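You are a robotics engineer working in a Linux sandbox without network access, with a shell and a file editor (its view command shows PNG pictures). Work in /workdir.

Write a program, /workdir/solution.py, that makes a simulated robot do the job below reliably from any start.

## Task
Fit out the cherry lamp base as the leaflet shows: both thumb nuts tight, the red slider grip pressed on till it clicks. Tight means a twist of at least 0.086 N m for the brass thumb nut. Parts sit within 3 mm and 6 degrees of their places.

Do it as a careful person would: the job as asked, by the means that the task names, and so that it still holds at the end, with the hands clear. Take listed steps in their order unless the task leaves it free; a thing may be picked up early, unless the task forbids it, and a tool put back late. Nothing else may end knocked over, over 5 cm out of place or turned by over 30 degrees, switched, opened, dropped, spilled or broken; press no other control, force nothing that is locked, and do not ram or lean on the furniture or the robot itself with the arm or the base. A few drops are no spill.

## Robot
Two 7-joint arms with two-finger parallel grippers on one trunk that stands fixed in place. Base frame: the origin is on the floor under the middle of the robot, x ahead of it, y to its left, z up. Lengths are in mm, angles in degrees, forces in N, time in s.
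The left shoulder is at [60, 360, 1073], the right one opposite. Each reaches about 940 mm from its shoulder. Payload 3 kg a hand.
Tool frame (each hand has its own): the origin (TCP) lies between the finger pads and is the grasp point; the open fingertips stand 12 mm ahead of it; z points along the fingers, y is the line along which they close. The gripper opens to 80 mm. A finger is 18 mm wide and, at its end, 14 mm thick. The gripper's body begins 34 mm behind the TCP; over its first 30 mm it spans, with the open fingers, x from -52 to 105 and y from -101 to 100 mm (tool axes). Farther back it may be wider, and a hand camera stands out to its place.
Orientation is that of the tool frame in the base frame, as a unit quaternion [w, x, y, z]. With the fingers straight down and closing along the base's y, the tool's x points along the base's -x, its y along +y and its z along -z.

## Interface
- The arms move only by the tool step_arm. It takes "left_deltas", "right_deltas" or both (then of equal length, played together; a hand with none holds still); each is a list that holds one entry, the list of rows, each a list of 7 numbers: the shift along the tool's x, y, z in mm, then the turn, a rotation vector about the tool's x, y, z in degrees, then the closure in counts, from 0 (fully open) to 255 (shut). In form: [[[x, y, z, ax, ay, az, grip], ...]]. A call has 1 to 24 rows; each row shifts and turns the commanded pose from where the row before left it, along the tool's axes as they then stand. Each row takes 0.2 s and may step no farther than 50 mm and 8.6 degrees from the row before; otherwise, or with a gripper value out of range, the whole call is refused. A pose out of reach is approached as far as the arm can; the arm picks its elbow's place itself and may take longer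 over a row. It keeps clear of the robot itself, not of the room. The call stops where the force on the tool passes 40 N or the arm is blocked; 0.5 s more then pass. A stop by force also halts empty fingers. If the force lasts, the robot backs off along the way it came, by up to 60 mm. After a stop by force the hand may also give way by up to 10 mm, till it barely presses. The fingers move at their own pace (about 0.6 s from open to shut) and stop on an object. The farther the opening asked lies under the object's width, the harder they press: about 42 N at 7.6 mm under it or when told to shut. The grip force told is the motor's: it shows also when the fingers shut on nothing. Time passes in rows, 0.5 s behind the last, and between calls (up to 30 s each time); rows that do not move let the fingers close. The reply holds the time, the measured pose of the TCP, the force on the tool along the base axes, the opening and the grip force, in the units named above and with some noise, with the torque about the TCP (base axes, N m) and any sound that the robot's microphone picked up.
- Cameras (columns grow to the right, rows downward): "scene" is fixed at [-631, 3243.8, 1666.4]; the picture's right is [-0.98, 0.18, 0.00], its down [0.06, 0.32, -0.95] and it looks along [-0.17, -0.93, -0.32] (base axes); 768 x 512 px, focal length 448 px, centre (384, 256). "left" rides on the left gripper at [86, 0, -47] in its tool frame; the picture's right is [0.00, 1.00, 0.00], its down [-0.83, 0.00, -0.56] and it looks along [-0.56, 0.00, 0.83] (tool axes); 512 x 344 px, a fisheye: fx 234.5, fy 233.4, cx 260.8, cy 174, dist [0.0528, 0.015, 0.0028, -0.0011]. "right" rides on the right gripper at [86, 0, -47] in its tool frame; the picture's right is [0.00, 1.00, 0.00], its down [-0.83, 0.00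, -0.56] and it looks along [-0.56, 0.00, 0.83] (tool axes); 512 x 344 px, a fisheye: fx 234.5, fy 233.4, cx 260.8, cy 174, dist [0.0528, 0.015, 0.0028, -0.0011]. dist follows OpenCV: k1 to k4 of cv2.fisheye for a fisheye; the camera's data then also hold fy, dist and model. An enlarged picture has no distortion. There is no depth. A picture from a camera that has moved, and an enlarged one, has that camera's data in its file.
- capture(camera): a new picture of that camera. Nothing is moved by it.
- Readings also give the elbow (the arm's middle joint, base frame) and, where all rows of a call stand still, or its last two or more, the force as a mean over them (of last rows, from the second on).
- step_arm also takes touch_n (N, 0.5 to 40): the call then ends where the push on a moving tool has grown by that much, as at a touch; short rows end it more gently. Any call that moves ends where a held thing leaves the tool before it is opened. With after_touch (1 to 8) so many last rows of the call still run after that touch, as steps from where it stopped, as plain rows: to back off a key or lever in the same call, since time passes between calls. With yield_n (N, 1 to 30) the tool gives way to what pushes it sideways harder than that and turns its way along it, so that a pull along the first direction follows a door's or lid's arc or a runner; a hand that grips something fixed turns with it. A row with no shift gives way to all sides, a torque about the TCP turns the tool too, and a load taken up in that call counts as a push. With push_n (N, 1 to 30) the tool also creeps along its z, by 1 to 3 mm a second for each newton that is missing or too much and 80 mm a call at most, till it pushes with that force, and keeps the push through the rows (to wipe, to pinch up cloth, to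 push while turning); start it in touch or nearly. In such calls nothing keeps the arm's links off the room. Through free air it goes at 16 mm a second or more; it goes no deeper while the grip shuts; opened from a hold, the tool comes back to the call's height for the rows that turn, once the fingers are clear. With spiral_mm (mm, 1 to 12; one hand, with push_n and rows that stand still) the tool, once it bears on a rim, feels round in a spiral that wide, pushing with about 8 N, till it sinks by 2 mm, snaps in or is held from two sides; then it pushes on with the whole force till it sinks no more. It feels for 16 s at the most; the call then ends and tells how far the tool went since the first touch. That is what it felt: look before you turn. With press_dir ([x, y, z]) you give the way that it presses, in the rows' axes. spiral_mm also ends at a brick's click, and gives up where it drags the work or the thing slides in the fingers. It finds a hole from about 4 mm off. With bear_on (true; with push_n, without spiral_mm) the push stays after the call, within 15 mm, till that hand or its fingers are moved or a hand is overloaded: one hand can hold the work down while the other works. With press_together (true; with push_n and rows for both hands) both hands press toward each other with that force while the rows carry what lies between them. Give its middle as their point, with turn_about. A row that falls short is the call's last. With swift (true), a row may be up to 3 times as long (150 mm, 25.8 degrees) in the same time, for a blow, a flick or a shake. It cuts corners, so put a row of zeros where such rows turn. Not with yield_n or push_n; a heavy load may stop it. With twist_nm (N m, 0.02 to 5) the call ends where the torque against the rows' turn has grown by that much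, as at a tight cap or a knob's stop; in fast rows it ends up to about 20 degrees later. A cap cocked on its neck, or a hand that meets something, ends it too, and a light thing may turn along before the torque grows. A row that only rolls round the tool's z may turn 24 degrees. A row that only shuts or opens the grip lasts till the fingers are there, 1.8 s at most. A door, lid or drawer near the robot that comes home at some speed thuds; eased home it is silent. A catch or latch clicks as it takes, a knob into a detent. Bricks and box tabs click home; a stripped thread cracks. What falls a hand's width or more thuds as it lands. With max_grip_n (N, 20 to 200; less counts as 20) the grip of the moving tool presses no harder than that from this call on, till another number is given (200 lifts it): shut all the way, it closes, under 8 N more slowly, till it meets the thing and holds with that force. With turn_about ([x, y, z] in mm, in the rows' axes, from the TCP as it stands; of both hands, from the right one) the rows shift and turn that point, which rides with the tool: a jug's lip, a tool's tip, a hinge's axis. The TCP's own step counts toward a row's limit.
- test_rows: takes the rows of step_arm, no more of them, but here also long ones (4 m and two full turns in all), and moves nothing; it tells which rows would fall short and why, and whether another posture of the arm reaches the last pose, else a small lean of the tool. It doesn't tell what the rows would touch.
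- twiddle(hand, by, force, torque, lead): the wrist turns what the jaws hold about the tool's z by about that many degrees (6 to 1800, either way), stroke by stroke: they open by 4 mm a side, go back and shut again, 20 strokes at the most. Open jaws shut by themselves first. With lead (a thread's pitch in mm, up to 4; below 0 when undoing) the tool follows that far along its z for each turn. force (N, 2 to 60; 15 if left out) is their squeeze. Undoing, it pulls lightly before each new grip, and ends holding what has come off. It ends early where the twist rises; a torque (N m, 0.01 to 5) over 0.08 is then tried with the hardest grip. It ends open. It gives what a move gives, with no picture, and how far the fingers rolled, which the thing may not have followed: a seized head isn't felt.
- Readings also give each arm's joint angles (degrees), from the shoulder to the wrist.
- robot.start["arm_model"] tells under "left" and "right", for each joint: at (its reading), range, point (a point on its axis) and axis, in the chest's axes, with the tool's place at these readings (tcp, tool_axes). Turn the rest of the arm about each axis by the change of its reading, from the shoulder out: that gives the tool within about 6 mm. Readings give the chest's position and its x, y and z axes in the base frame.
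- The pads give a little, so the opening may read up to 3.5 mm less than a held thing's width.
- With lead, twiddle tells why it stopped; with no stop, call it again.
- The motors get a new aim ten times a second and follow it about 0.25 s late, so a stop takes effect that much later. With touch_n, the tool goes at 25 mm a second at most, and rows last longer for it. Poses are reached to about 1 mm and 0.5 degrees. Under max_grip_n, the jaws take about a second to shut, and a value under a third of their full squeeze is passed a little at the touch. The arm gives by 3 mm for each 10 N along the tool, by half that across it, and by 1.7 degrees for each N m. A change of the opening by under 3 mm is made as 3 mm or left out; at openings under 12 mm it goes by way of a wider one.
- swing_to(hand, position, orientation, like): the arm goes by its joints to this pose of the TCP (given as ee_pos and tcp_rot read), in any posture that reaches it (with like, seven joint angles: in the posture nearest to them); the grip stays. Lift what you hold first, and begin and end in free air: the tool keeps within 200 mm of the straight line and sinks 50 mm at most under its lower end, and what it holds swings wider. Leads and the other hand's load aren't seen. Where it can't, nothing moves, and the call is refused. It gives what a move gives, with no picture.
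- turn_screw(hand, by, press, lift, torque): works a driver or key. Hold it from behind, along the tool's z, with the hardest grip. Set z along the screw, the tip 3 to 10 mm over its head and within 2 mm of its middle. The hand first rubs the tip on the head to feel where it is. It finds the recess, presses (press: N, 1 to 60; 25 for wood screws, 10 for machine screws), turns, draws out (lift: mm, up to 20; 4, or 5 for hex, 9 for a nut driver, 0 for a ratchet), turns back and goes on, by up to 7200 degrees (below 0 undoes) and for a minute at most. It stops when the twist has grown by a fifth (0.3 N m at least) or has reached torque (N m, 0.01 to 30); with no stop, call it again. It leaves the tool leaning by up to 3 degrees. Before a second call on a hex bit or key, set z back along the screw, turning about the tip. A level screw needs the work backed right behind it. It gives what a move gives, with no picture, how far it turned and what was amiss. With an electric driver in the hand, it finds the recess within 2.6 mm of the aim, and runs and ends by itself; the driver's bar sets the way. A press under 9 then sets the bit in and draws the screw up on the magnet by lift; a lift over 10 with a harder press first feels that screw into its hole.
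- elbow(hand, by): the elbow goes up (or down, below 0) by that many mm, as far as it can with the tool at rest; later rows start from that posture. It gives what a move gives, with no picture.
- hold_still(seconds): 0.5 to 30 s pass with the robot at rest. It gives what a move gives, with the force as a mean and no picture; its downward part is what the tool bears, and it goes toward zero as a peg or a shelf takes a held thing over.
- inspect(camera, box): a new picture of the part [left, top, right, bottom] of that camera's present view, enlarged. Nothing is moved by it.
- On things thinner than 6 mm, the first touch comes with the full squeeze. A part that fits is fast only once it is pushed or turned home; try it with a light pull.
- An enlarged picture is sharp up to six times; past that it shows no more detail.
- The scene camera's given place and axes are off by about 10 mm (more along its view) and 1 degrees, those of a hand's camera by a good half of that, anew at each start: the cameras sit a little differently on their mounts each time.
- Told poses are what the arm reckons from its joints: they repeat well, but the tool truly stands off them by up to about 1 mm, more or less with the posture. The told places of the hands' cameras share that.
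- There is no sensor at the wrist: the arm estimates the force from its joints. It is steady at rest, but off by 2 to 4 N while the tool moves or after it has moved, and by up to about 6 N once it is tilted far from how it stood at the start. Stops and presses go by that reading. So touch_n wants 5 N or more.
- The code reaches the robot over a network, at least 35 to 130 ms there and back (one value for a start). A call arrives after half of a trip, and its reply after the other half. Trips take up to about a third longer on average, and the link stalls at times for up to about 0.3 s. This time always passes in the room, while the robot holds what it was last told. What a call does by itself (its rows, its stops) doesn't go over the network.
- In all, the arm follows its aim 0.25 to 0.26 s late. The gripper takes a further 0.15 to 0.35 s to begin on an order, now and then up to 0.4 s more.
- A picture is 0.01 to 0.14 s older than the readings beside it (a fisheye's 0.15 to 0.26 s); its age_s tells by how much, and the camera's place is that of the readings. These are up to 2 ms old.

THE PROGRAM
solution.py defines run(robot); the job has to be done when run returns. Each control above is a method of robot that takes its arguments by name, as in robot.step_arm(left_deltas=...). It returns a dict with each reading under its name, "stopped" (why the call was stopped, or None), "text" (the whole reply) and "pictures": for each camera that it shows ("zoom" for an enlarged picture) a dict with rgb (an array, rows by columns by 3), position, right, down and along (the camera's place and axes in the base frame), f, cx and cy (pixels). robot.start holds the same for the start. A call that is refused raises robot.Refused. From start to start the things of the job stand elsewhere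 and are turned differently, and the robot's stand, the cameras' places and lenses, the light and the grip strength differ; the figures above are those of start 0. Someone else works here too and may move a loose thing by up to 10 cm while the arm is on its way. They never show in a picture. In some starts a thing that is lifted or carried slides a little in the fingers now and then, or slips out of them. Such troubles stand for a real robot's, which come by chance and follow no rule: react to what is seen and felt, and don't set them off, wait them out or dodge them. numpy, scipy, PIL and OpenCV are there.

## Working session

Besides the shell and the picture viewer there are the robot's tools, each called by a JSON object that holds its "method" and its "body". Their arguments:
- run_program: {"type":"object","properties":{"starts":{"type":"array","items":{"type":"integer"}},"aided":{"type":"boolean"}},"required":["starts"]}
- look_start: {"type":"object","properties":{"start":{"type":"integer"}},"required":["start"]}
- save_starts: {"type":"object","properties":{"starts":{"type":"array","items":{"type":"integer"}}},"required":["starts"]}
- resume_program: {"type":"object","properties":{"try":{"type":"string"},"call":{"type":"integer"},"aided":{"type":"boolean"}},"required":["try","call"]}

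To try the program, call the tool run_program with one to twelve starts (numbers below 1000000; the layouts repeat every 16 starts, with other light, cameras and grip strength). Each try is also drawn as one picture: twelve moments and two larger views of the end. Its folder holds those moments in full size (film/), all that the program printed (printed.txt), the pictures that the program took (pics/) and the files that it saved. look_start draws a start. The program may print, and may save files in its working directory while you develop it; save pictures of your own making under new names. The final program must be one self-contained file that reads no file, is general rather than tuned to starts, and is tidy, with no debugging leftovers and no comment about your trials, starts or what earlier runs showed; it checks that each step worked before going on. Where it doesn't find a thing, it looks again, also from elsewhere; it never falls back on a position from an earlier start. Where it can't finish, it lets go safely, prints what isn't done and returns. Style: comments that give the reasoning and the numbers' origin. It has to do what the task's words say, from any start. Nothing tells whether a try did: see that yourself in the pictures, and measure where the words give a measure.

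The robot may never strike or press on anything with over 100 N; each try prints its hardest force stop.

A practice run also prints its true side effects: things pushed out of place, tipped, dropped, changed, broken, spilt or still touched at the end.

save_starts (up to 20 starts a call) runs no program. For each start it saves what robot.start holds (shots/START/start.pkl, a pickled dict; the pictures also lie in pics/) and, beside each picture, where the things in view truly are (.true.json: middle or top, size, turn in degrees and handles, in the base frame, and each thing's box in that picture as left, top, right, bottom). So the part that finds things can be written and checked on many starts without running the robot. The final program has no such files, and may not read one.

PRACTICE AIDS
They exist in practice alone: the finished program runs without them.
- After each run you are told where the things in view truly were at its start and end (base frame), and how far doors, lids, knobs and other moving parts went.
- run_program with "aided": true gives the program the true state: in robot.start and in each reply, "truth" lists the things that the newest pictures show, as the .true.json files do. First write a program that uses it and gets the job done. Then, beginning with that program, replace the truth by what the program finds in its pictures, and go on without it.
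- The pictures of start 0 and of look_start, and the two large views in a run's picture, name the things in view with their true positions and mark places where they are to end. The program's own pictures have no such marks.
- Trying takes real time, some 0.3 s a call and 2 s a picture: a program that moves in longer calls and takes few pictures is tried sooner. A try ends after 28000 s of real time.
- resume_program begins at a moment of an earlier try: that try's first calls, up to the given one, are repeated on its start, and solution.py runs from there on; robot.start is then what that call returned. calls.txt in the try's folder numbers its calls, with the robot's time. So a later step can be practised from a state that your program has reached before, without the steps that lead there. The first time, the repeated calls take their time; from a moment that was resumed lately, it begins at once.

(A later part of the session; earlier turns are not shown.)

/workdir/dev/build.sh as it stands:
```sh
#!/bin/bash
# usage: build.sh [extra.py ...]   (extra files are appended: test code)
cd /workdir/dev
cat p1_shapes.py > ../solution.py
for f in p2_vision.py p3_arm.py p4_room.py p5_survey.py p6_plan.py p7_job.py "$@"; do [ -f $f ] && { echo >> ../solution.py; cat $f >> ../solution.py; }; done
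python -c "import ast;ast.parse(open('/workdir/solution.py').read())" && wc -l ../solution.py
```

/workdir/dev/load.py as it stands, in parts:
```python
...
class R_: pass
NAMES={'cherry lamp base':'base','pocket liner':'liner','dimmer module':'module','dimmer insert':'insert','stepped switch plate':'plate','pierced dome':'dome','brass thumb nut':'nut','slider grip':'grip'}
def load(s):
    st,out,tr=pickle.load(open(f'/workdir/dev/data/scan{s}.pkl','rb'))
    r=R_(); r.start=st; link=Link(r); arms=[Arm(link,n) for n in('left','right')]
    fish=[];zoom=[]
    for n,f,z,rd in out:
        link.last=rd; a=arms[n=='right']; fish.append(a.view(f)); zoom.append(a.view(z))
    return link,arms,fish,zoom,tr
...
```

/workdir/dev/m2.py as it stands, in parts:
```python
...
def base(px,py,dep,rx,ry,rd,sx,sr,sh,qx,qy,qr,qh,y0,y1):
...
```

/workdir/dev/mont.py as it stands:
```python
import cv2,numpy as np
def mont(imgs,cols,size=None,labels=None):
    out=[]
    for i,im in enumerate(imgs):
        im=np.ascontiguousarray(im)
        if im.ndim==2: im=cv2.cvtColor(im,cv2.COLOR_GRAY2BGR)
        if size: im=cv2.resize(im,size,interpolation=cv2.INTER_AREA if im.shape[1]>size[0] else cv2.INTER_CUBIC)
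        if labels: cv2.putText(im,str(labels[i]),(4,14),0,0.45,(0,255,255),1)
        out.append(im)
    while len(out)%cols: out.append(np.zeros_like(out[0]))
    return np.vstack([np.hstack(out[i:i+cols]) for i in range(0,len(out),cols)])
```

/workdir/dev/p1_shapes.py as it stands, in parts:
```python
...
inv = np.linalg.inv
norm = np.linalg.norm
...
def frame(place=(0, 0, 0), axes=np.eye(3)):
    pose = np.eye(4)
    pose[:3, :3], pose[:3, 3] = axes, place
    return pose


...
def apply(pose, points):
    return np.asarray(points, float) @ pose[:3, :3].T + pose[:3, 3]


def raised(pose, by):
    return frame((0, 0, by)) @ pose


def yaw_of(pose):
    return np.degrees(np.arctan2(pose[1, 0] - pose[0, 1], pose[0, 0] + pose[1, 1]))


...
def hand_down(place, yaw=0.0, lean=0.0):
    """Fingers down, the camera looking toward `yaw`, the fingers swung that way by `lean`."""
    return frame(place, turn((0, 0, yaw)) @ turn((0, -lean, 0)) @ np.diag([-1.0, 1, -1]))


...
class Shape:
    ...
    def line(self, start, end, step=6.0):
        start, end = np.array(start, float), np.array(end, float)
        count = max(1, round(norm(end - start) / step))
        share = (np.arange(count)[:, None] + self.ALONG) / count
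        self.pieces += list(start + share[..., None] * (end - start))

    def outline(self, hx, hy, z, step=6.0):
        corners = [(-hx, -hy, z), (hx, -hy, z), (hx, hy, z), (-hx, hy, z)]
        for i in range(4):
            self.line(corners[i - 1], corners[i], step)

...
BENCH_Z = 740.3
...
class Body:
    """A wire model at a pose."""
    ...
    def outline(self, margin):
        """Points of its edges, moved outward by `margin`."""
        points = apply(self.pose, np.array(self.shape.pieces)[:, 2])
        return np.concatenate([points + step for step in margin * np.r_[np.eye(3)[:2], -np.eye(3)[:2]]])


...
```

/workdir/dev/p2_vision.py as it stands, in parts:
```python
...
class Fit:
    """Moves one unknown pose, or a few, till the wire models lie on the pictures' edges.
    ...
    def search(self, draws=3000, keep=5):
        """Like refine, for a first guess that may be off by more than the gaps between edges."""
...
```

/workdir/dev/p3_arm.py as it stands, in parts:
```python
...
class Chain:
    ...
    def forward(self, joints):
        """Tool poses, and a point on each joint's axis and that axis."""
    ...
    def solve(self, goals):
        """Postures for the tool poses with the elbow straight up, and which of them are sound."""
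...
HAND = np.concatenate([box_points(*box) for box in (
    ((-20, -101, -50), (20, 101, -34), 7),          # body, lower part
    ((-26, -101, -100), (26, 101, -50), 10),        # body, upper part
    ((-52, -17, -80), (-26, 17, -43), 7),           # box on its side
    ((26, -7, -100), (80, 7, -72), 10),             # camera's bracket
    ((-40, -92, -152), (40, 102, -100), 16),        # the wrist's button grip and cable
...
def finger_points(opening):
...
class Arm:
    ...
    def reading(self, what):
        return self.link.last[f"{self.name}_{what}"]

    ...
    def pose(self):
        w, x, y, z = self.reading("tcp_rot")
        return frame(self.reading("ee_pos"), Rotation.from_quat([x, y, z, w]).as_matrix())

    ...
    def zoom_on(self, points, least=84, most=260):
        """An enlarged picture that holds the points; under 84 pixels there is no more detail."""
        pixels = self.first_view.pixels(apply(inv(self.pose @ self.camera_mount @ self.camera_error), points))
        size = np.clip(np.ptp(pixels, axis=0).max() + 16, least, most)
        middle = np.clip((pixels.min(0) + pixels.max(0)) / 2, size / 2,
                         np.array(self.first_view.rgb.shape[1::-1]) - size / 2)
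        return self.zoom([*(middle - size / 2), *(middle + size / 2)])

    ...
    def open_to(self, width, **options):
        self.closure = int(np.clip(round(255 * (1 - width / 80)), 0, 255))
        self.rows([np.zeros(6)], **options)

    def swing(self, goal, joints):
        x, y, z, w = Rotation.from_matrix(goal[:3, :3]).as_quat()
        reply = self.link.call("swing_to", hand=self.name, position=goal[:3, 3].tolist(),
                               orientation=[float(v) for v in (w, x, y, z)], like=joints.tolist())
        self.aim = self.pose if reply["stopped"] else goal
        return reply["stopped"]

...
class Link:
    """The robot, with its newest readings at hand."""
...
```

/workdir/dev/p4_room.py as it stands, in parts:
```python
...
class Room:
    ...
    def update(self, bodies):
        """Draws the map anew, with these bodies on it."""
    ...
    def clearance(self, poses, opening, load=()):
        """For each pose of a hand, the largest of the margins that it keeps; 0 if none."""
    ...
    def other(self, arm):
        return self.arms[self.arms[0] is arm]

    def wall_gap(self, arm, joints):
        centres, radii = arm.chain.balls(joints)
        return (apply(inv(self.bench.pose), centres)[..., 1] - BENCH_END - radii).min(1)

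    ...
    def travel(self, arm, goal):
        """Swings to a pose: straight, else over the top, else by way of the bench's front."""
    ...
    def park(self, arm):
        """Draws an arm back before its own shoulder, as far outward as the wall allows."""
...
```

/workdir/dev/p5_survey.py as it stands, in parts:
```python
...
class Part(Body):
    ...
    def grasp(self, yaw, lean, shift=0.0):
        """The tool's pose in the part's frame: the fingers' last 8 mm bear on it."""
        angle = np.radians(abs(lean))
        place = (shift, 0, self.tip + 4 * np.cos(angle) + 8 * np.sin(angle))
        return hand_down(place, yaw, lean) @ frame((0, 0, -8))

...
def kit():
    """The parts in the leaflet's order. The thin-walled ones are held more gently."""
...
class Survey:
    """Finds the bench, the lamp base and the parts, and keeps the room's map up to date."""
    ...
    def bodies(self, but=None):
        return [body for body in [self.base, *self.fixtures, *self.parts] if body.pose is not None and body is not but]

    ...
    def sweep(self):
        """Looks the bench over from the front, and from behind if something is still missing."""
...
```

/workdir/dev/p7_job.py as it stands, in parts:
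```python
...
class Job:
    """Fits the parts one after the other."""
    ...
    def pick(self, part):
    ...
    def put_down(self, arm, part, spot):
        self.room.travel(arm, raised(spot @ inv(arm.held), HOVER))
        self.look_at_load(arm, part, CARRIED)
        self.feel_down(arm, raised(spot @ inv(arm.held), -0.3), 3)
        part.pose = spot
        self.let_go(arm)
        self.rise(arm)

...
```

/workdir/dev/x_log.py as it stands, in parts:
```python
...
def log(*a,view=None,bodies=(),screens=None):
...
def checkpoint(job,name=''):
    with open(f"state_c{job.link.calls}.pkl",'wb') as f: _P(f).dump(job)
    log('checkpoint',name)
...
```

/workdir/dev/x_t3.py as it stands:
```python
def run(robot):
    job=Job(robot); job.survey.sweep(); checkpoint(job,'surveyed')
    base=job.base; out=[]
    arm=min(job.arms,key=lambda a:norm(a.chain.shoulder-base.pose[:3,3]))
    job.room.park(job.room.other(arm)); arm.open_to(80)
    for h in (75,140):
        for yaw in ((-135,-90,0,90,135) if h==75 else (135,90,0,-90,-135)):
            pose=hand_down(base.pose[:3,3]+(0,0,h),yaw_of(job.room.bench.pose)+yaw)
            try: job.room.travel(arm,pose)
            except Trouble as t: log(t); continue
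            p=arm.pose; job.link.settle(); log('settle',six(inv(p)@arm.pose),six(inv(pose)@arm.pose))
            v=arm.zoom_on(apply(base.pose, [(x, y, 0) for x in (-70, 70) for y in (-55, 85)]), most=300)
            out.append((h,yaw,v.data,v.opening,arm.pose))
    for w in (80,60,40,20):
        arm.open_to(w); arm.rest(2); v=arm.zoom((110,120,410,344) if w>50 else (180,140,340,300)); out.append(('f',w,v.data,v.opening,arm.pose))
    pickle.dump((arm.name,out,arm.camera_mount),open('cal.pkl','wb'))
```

```bash
cd /workdir/dev && cat > t3.py <<'E'
from load import *
import load as L_; L_.log=lambda *a:None
def survey(s):
    link,arms,fish,zoom,tr=load(s); parts=kit()
    for a in arms: a.zoom=(lambda a: lambda box:a.first_view)(a)
    sv=Survey(arms,parts); sv.scan=lambda b:(fish,zoom); sv.circle_base=lambda:[]; sv.sweep()
    return sv,parts,arms,tr
sv,parts,arms,tr=survey(13); p=parts[3]; print(p.pose[:3,3],yaw_of(p.pose),sv.base.pose[:3,3],yaw_of(sv.base.pose))
for q in parts[:3]: q.pose=sv.base.pose@q.seat
sv.room.update(sv.bodies(p)); arm=arms[0]
def rep(label,H,w):
    j,ok=arm.chain.solve(H); tool=arm.chain.forward(j)[0]
    err=norm((tool-H)[:,:3,3],axis=1); c=sv.room.clearance(H,w)
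    print(label,' '.join(f'{l}:{"ok" if o else round(e)}/{int(k)}' for l,o,e,k in zip(LL,ok,err,c)))
LL=(10,20,28,33,40,45,50)
for sh in (0,-38,38,-48,48):
  for yaw in (0,180):
    H=np.array([p.pose@p.grasp(yaw,l,sh) for l in LL])
    if (H[0,:2,2]@(1,0))>0: rep(f'shift {sh} yaw {yaw} at {H[0,:2,3].round()}',H,70)
for x in (-49,49):
  for yaw in (90,270):
    H=np.array([p.pose@p.grasp(yaw,l,x) for l in LL])
    if (H[0,:2,2]@(1,0))>0: rep(f'bar {x} yaw {yaw} at {H[0,:2,3].round()}',H,40)
sv,parts,arms,tr=survey(14); p=[q for q in parts if q.name=='thumb nut' and q.pose is not None][0]; print(p.pose[:3,3],sv.room.bench.pose[:3,3],yaw_of(sv.room.bench.pose)); arm=arms[1]
sv.room.update(sv.bodies(p))
LL=(10,16,20,24,28,33,40,45,50)
for yaw in (-135,-120,-105,-90,-75,-60,-45,-30):
    H=np.array([p.pose@p.grasp(yaw-yaw_of(p.pose),l) for l in LL]); j,ok=arm.chain.solve(H); c=sv.room.clearance(H,24); wg=sv.room.wall_gap(arm,j)
    print(yaw,' '.join(f'{l}:{int(o)}/{int(k)}/{g:.0f}' for l,o,k,g in zip(LL,ok,c,wg)), j[4].round())
E
python t3.py
```

```text
[921.97 196.82 751.99] -134.75591623200097 [738.85 300.26 786.42] -43.269621979681666
shift 0 yaw 180 at [921. 196.] 10:95/12 20:106/8 28:287/8 33:255/5 40:29/1 45:124/0 50:223/0
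shift -38 yaw 180 at [948. 223.] 10:132/12 20:78/8 28:211/8 33:80/5 40:93/1 45:50/0 50:163/0
shift 38 yaw 180 at [894. 169.] 10:288/12 20:153/8 28:18/8 33:214/5 40:125/1 45:18/0 50:64/0
shift -48 yaw 180 at [955. 230.] 10:288/12 20:181/8 28:108/8 33:334/5 40:164/1 45:213/0 50:141/0
shift 48 yaw 180 at [887. 162.] 10:250/12 20:188/8 28:157/5 33:181/5 40:27/1 45:31/0 50:18/0
bar -49 yaw 90 at [955. 233.] 10:119/12 20:226/0 28:254/0 33:211/0 40:36/0 45:254/0 50:101/0
bar 49 yaw 90 at [886. 163.] 10:38/12 20:ok/0 28:ok/0 33:ok/0 40:ok/0 45:ok/0 50:ok/0
[ 647.56 -508.32  740.24] [ 700.06 -207.39  740.28] 0.12321132073862631
-135 10:0/0/-2 16:0/0/2 20:0/0/6 24:0/0/10 28:0/0/14 33:0/0/20 40:0/0/27 45:0/0/33 50:0/0/39 [  -8.   47.    0.   96.  -27.   58. -215.]
-120 10:0/0/-2 16:0/0/3 20:0/0/7 24:0/0/11 28:0/0/16 33:0/0/22 40:0/0/32 45:0/0/38 50:0/0/45 [  -8.   44.    0.  101.  -34.   51. -222.]
-105 10:1/0/-3 16:0/0/2 20:0/2/5 24:0/5/10 28:0/2/15 33:0/0/21 40:0/0/31 45:0/0/38 50:0/0/45 [ -9.  42.   0. 107. -43.  43. 131.]
-90 10:1/0/-4 16:1/0/-1 20:0/3/1 24:0/8/5 28:0/5/10 33:0/2/16 40:0/0/25 45:0/0/33 50:0/0/40 [-10.  40.   0. 111. -53.  35. 126.]
-75 10:1/0/-6 16:1/0/-6 20:1/2/-5 24:0/5/-2 28:0/8/1 33:0/5/7 40:0/0/16 45:0/0/23 50:0/0/31 [-12.  39.   0. 114. -64.  28. 121.]
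-60 10:1/0/-8 16:1/0/-14 20:1/0/-16 24:1/0/-15 28:0/0/-11 33:0/0/-5 40:0/0/4 45:0/0/11 50:0/0/19 [-15.  39.   0. 115. -76.  20. 116.]
-45 10:1/0/-10 16:1/0/-22 20:1/0/-33 24:1/0/-38 28:1/0/-36 33:0/0/-27 40:0/0/-15 45:0/0/-9 50:0/0/1 [-18.  39.   0. 115. -89.  12. 113.]
-30 10:1/0/-9 16:1/0/-24 20:1/0/-46 24:1/0/-61 28:1/0/-63 33:0/0/-63 40:0/0/-59 45:1/0/-50 50:1/0/-40 [ -21.   41.    0.  112. -102.    4.  110.]
```

```bash
cd /workdir/dev
cat > x_t5.py <<'E'
def run(robot):
    job=Job(Link(robot),kit()); job.survey.sweep(); checkpoint(job,'surveyed')
    L,Rr=job.arms; room=job.room
    room.park(L); Rr.open_to(30)
    for lean,h in ((35,45),(42,55),(50,65),(-48,35),(-58,45)):
        yaw=90 if lean>0 else -90
        p=hand_down((560,-100,BENCH_Z+h),yaw,lean)
        try: room.travel(Rr,raised(p,90))
        except Trouble as t: log(t); continue
        Rr.line(raised(p,10),10,touch_n=8)
        for d in np.arange(8,-45,-1.5):
            Rr.line(raised(p,d)); 
            if (Rr.pose-p)[2,3]-d>1.8: break
        pts=np.r_[finger_points(30),HAND]; z=apply(Rr.pose,pts)[:,2]
        log('lean',lean,'tcp z',round(Rr.pose[2,3]-BENCH_Z,1),'model lowest',round(z.min()-BENCH_Z,1),pts[z.argmin()].round(),Rr.reading('force'))
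        Rr.line(raised(p,100),10)
    for i in (6,2,7,1,4,0):
        part=job.parts[i]; home=part.pose; way=job.pick(part); arm=way.arm; other=room.other(arm)
        if arm is not Rr: job.put_down(arm,part,home); continue
        target=np.array([520,20,1020.]); 
        g=hand_down(target+(0,-25,0),90,70); room.travel(arm,raised(arm.pose,100)); arm.swing(g,arm.chain.solve([g])[0][0])
        g2=hand_down(target+(0,64,64),-90,45); other.swing(raised(g2,60)@frame((0,0,-60)),other.chain.solve([g2])[0][0]); other.line(g2)
        v=other.zoom_on(Body(part.shape,arm.pose@arm.held).outline(8),most=300)
        b=Body(part.shape,arm.pose@arm.held); s=Fit([v],[(b,(3,3,3,2,2,2))]).search()
        log('under',part.name,s,view=v,bodies=[b])
        other.line(raised(g2,60)@frame((0,0,-80))); room.park(other)
        g=raised(home@inv(arm.held),180); arm.swing(g,arm.chain.solve([g])[0][0]); job.put_down(arm,part,home)
E
./build.sh x_log.py x_t5.py
```

```text
1803 ../solution.py
```

{"method": "run_program", "body": {"starts": [1]}}

```text
start 1: the program crashed; ended at 280 s after 243 calls; force stops 0; side effects: dm insert is still touched; picture: runs/033_start1/film.png
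truly, at the start (base frame, mm): cherry lamp base middle [785.0, -172.0, 785.0], turned -99.0 degrees; pocket liner middle [630.0, -115.0, 753.0], turned -169.0 degrees; dimmer module middle [790.0, 17.0, 760.0], turned -2.0 degrees; dimmer insert middle [632.0, 72.0, 745.0], turned -55.0 degrees; stepped switch plate middle [792.0, -412.0, 756.0], turned 0.0 degrees; pierced dome middle [561.0, -325.0, 758.0], turned -21.0 degrees; brass thumb nut middle [623.0, -442.0, 745.0], turned 168.0 degrees; brass thumb nut middle [696.0, -431.0, 745.0], turned 127.0 degrees; slider grip middle [642.0, -260.0, 746.0], turned 43.0 degrees; small buffing block middle [587.0, 200.0, 758.0], turned -84.0 degrees; dusting brush middle [662.0, 160.0, 775.0], turned -90.0 degrees; filler wax stick middle [652.0, 220.0, 771.0], turned -90.0 degrees; sealed polish flask middle [712.0, 215.0, 776.0], turned -90.0 degrees; sealed wax pot middle [787.0, 210.0, 757.0], turned -90.0 degrees
truly, at the end (base frame, mm): cherry lamp base middle [785.0, -172.0, 785.0], turned -99.0 degrees; pocket liner middle [632.0, -114.0, 753.0], turned -169.0 degrees; dimmer module middle [790.0, 17.0, 760.0], turned -2.0 degrees; dimmer insert middle [632.0, 72.0, 911.0], turned -55.0 degrees; stepped switch plate middle [792.0, -412.0, 756.0], turned 0.0 degrees; pierced dome middle [561.0, -325.0, 758.0], turned -21.0 degrees; brass thumb nut middle [623.0, -442.0, 745.0], turned 168.0 degrees; brass thumb nut middle [696.0, -431.0, 745.0], turned 127.0 degrees; slider grip middle [642.0, -261.0, 746.0], turned 42.0 degrees; dusting brush middle [662.0, 160.0, 775.0], turned -90.0 degrees; small buffing block middle [587.0, 200.0, 758.0], turned -84.0 degrees; filler wax stick middle [652.0,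 220.0, 771.0], turned -90.0 degrees; sealed polish flask middle [712.0, 215.0, 776.0], turned -90.0 degrees; sealed wax pot middle [787.0, 210.0, 757.0], turned -90.0 degrees; care caddy middle [711.0, 375.0, 755.0], turned -90.0 degrees
Traceback (most recent call last):
  File "solution.py", line 1797, in run
    g=hand_down(target+(0,-25,0),90,70); room.travel(arm,raised(arm.pose,100)); arm.swing(g,arm.chain.solve([g])[0][0])
                                                                                ~~~~~~~~~^^^^^^^^^^^^^^^^^^^^^^^^^^^^^^
  File "solution.py", line 862, in swing
    reply = self.link.call("swing_to", hand=self.name, position=goal[:3, 3].tolist(),
  File "solution.py", line 1750, in _logged
    r=_call(self,tool,**k)
  File "solution.py", line 882, in call
    reply = getattr(self.robot, tool)(**arguments)
Refused: it found no way there; nothing moved
```

```bash
cd /workdir; cat runs/033_start1/log.txt | tail -60; ls runs/033_start1
```

```text
[56 c52] found switch plate 1.01@[ 792.6 -411.7  752.3] 0.73@[ 799.8 -415.1  740.4]
[56 c52] found dimmer module 1.02@[789.7  17.1 740.2]
[56 c52] found pocket liner 1.21@[ 630.3 -114.5  740.7]
[56 c52] found dimmer insert 1.52@[631.4  71.6 740.6] 0.82@[638.7  61.4 740.5]
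[56 c52] found pierced dome 1.09@[ 561.4 -325.9  740.3]
[56 c52] found slider grip 1.28@[ 642.2 -260.2  740.4] 0.92@[ 644.8 -263.1  740.4]
[56 c52] found thumb nut 1.06@[ 622.6 -442.5  740.3] 0.90@[ 696.3 -431.   740.3]
[56 c52] found thumb nut 0.90@[ 696.3 -431.   740.3]
[56 c52] checkpoint surveyed
[95 c83] lean 35 tcp z 14.9 model lowest -0.1 [ 9. 29. 12.] [0.8, -1.5, 6.6]
[126 c114] lean 42 tcp z 25.3 model lowest 0.5 [ 95.  16. -50.] [1.3, -2.1, 8.4]
[154 c142] lean 50 tcp z 39.8 model lowest 0.8 [ 95. -16. -50.] [0.7, -0.5, 7.5]
[183 c166] lean -48 tcp z 14.8 model lowest -0.1 [ -9. -29.  12.] [2.4, -1.7, 4.4]
[210 c193] lean -58 tcp z 20.9 model lowest -0.3 [-52. -17. -43.] [2.4, -0.2, 10.3]
[213 c194] plan slider grip right merit 13.9 grasp [ 0.  0. 14.] lean 0 yaw 42 clear [ 8. 12.] to seat 81
[219 c198] sight slider grip 0.62 [-0.03 -0.45 -0.04 -0.   -0.    0.64] #1
[225 c203] down [ 0.3  0.3 -0.3] [0.5, -1.9, 2.4]
[227 c204] closed 26.3 26.7 42.9
[228 c206] load slider grip 0.45 [-0.    0.   -0.12 -0.    0.06  0.01] 26.3 #2
[240 c213] under slider grip 0.6499882626348422 #3
[250 c219] load slider grip 0.72 [ 0.08  0.   -0.9  -0.04  4.5   0.04] 26.3 #4
[258 c226] down [ 0.3 -0.1  0.3] [-0.1, -0.9, 3.5]
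[261 c228] plan dimmer insert right merit 10.8 grasp [ 0.  0. 14.] lean 0 yaw -55 clear [8. 3.] to seat 81
[267 c232] sight dimmer insert 0.8 [-0.09 -0.37  0.1  -0.   -0.   -0.14] #5
[274 c237] down [ 0.2  0.2 -0.3] [-1.4, -0.2, 1.9]
[276 c238] closed 33.9 34.4 25.6
[277 c240] load dimmer insert 0.76 [ 0.13 -0.13  0.26  0.   -0.1  -0.16] 33.9 #6
calls.txt
film
film.png
log.txt
o001_sight.jpg
o001_sight.pkl
o002_load.jpg
o002_load.pkl
o003_under.jpg
o003_under.pkl
o004_load.jpg
o004_load.pkl
o005_sight.jpg
o005_sight.pkl
o006_load.jpg
o006_load.pkl
pics
printed.txt
solution.py
state_c52.pkl
```

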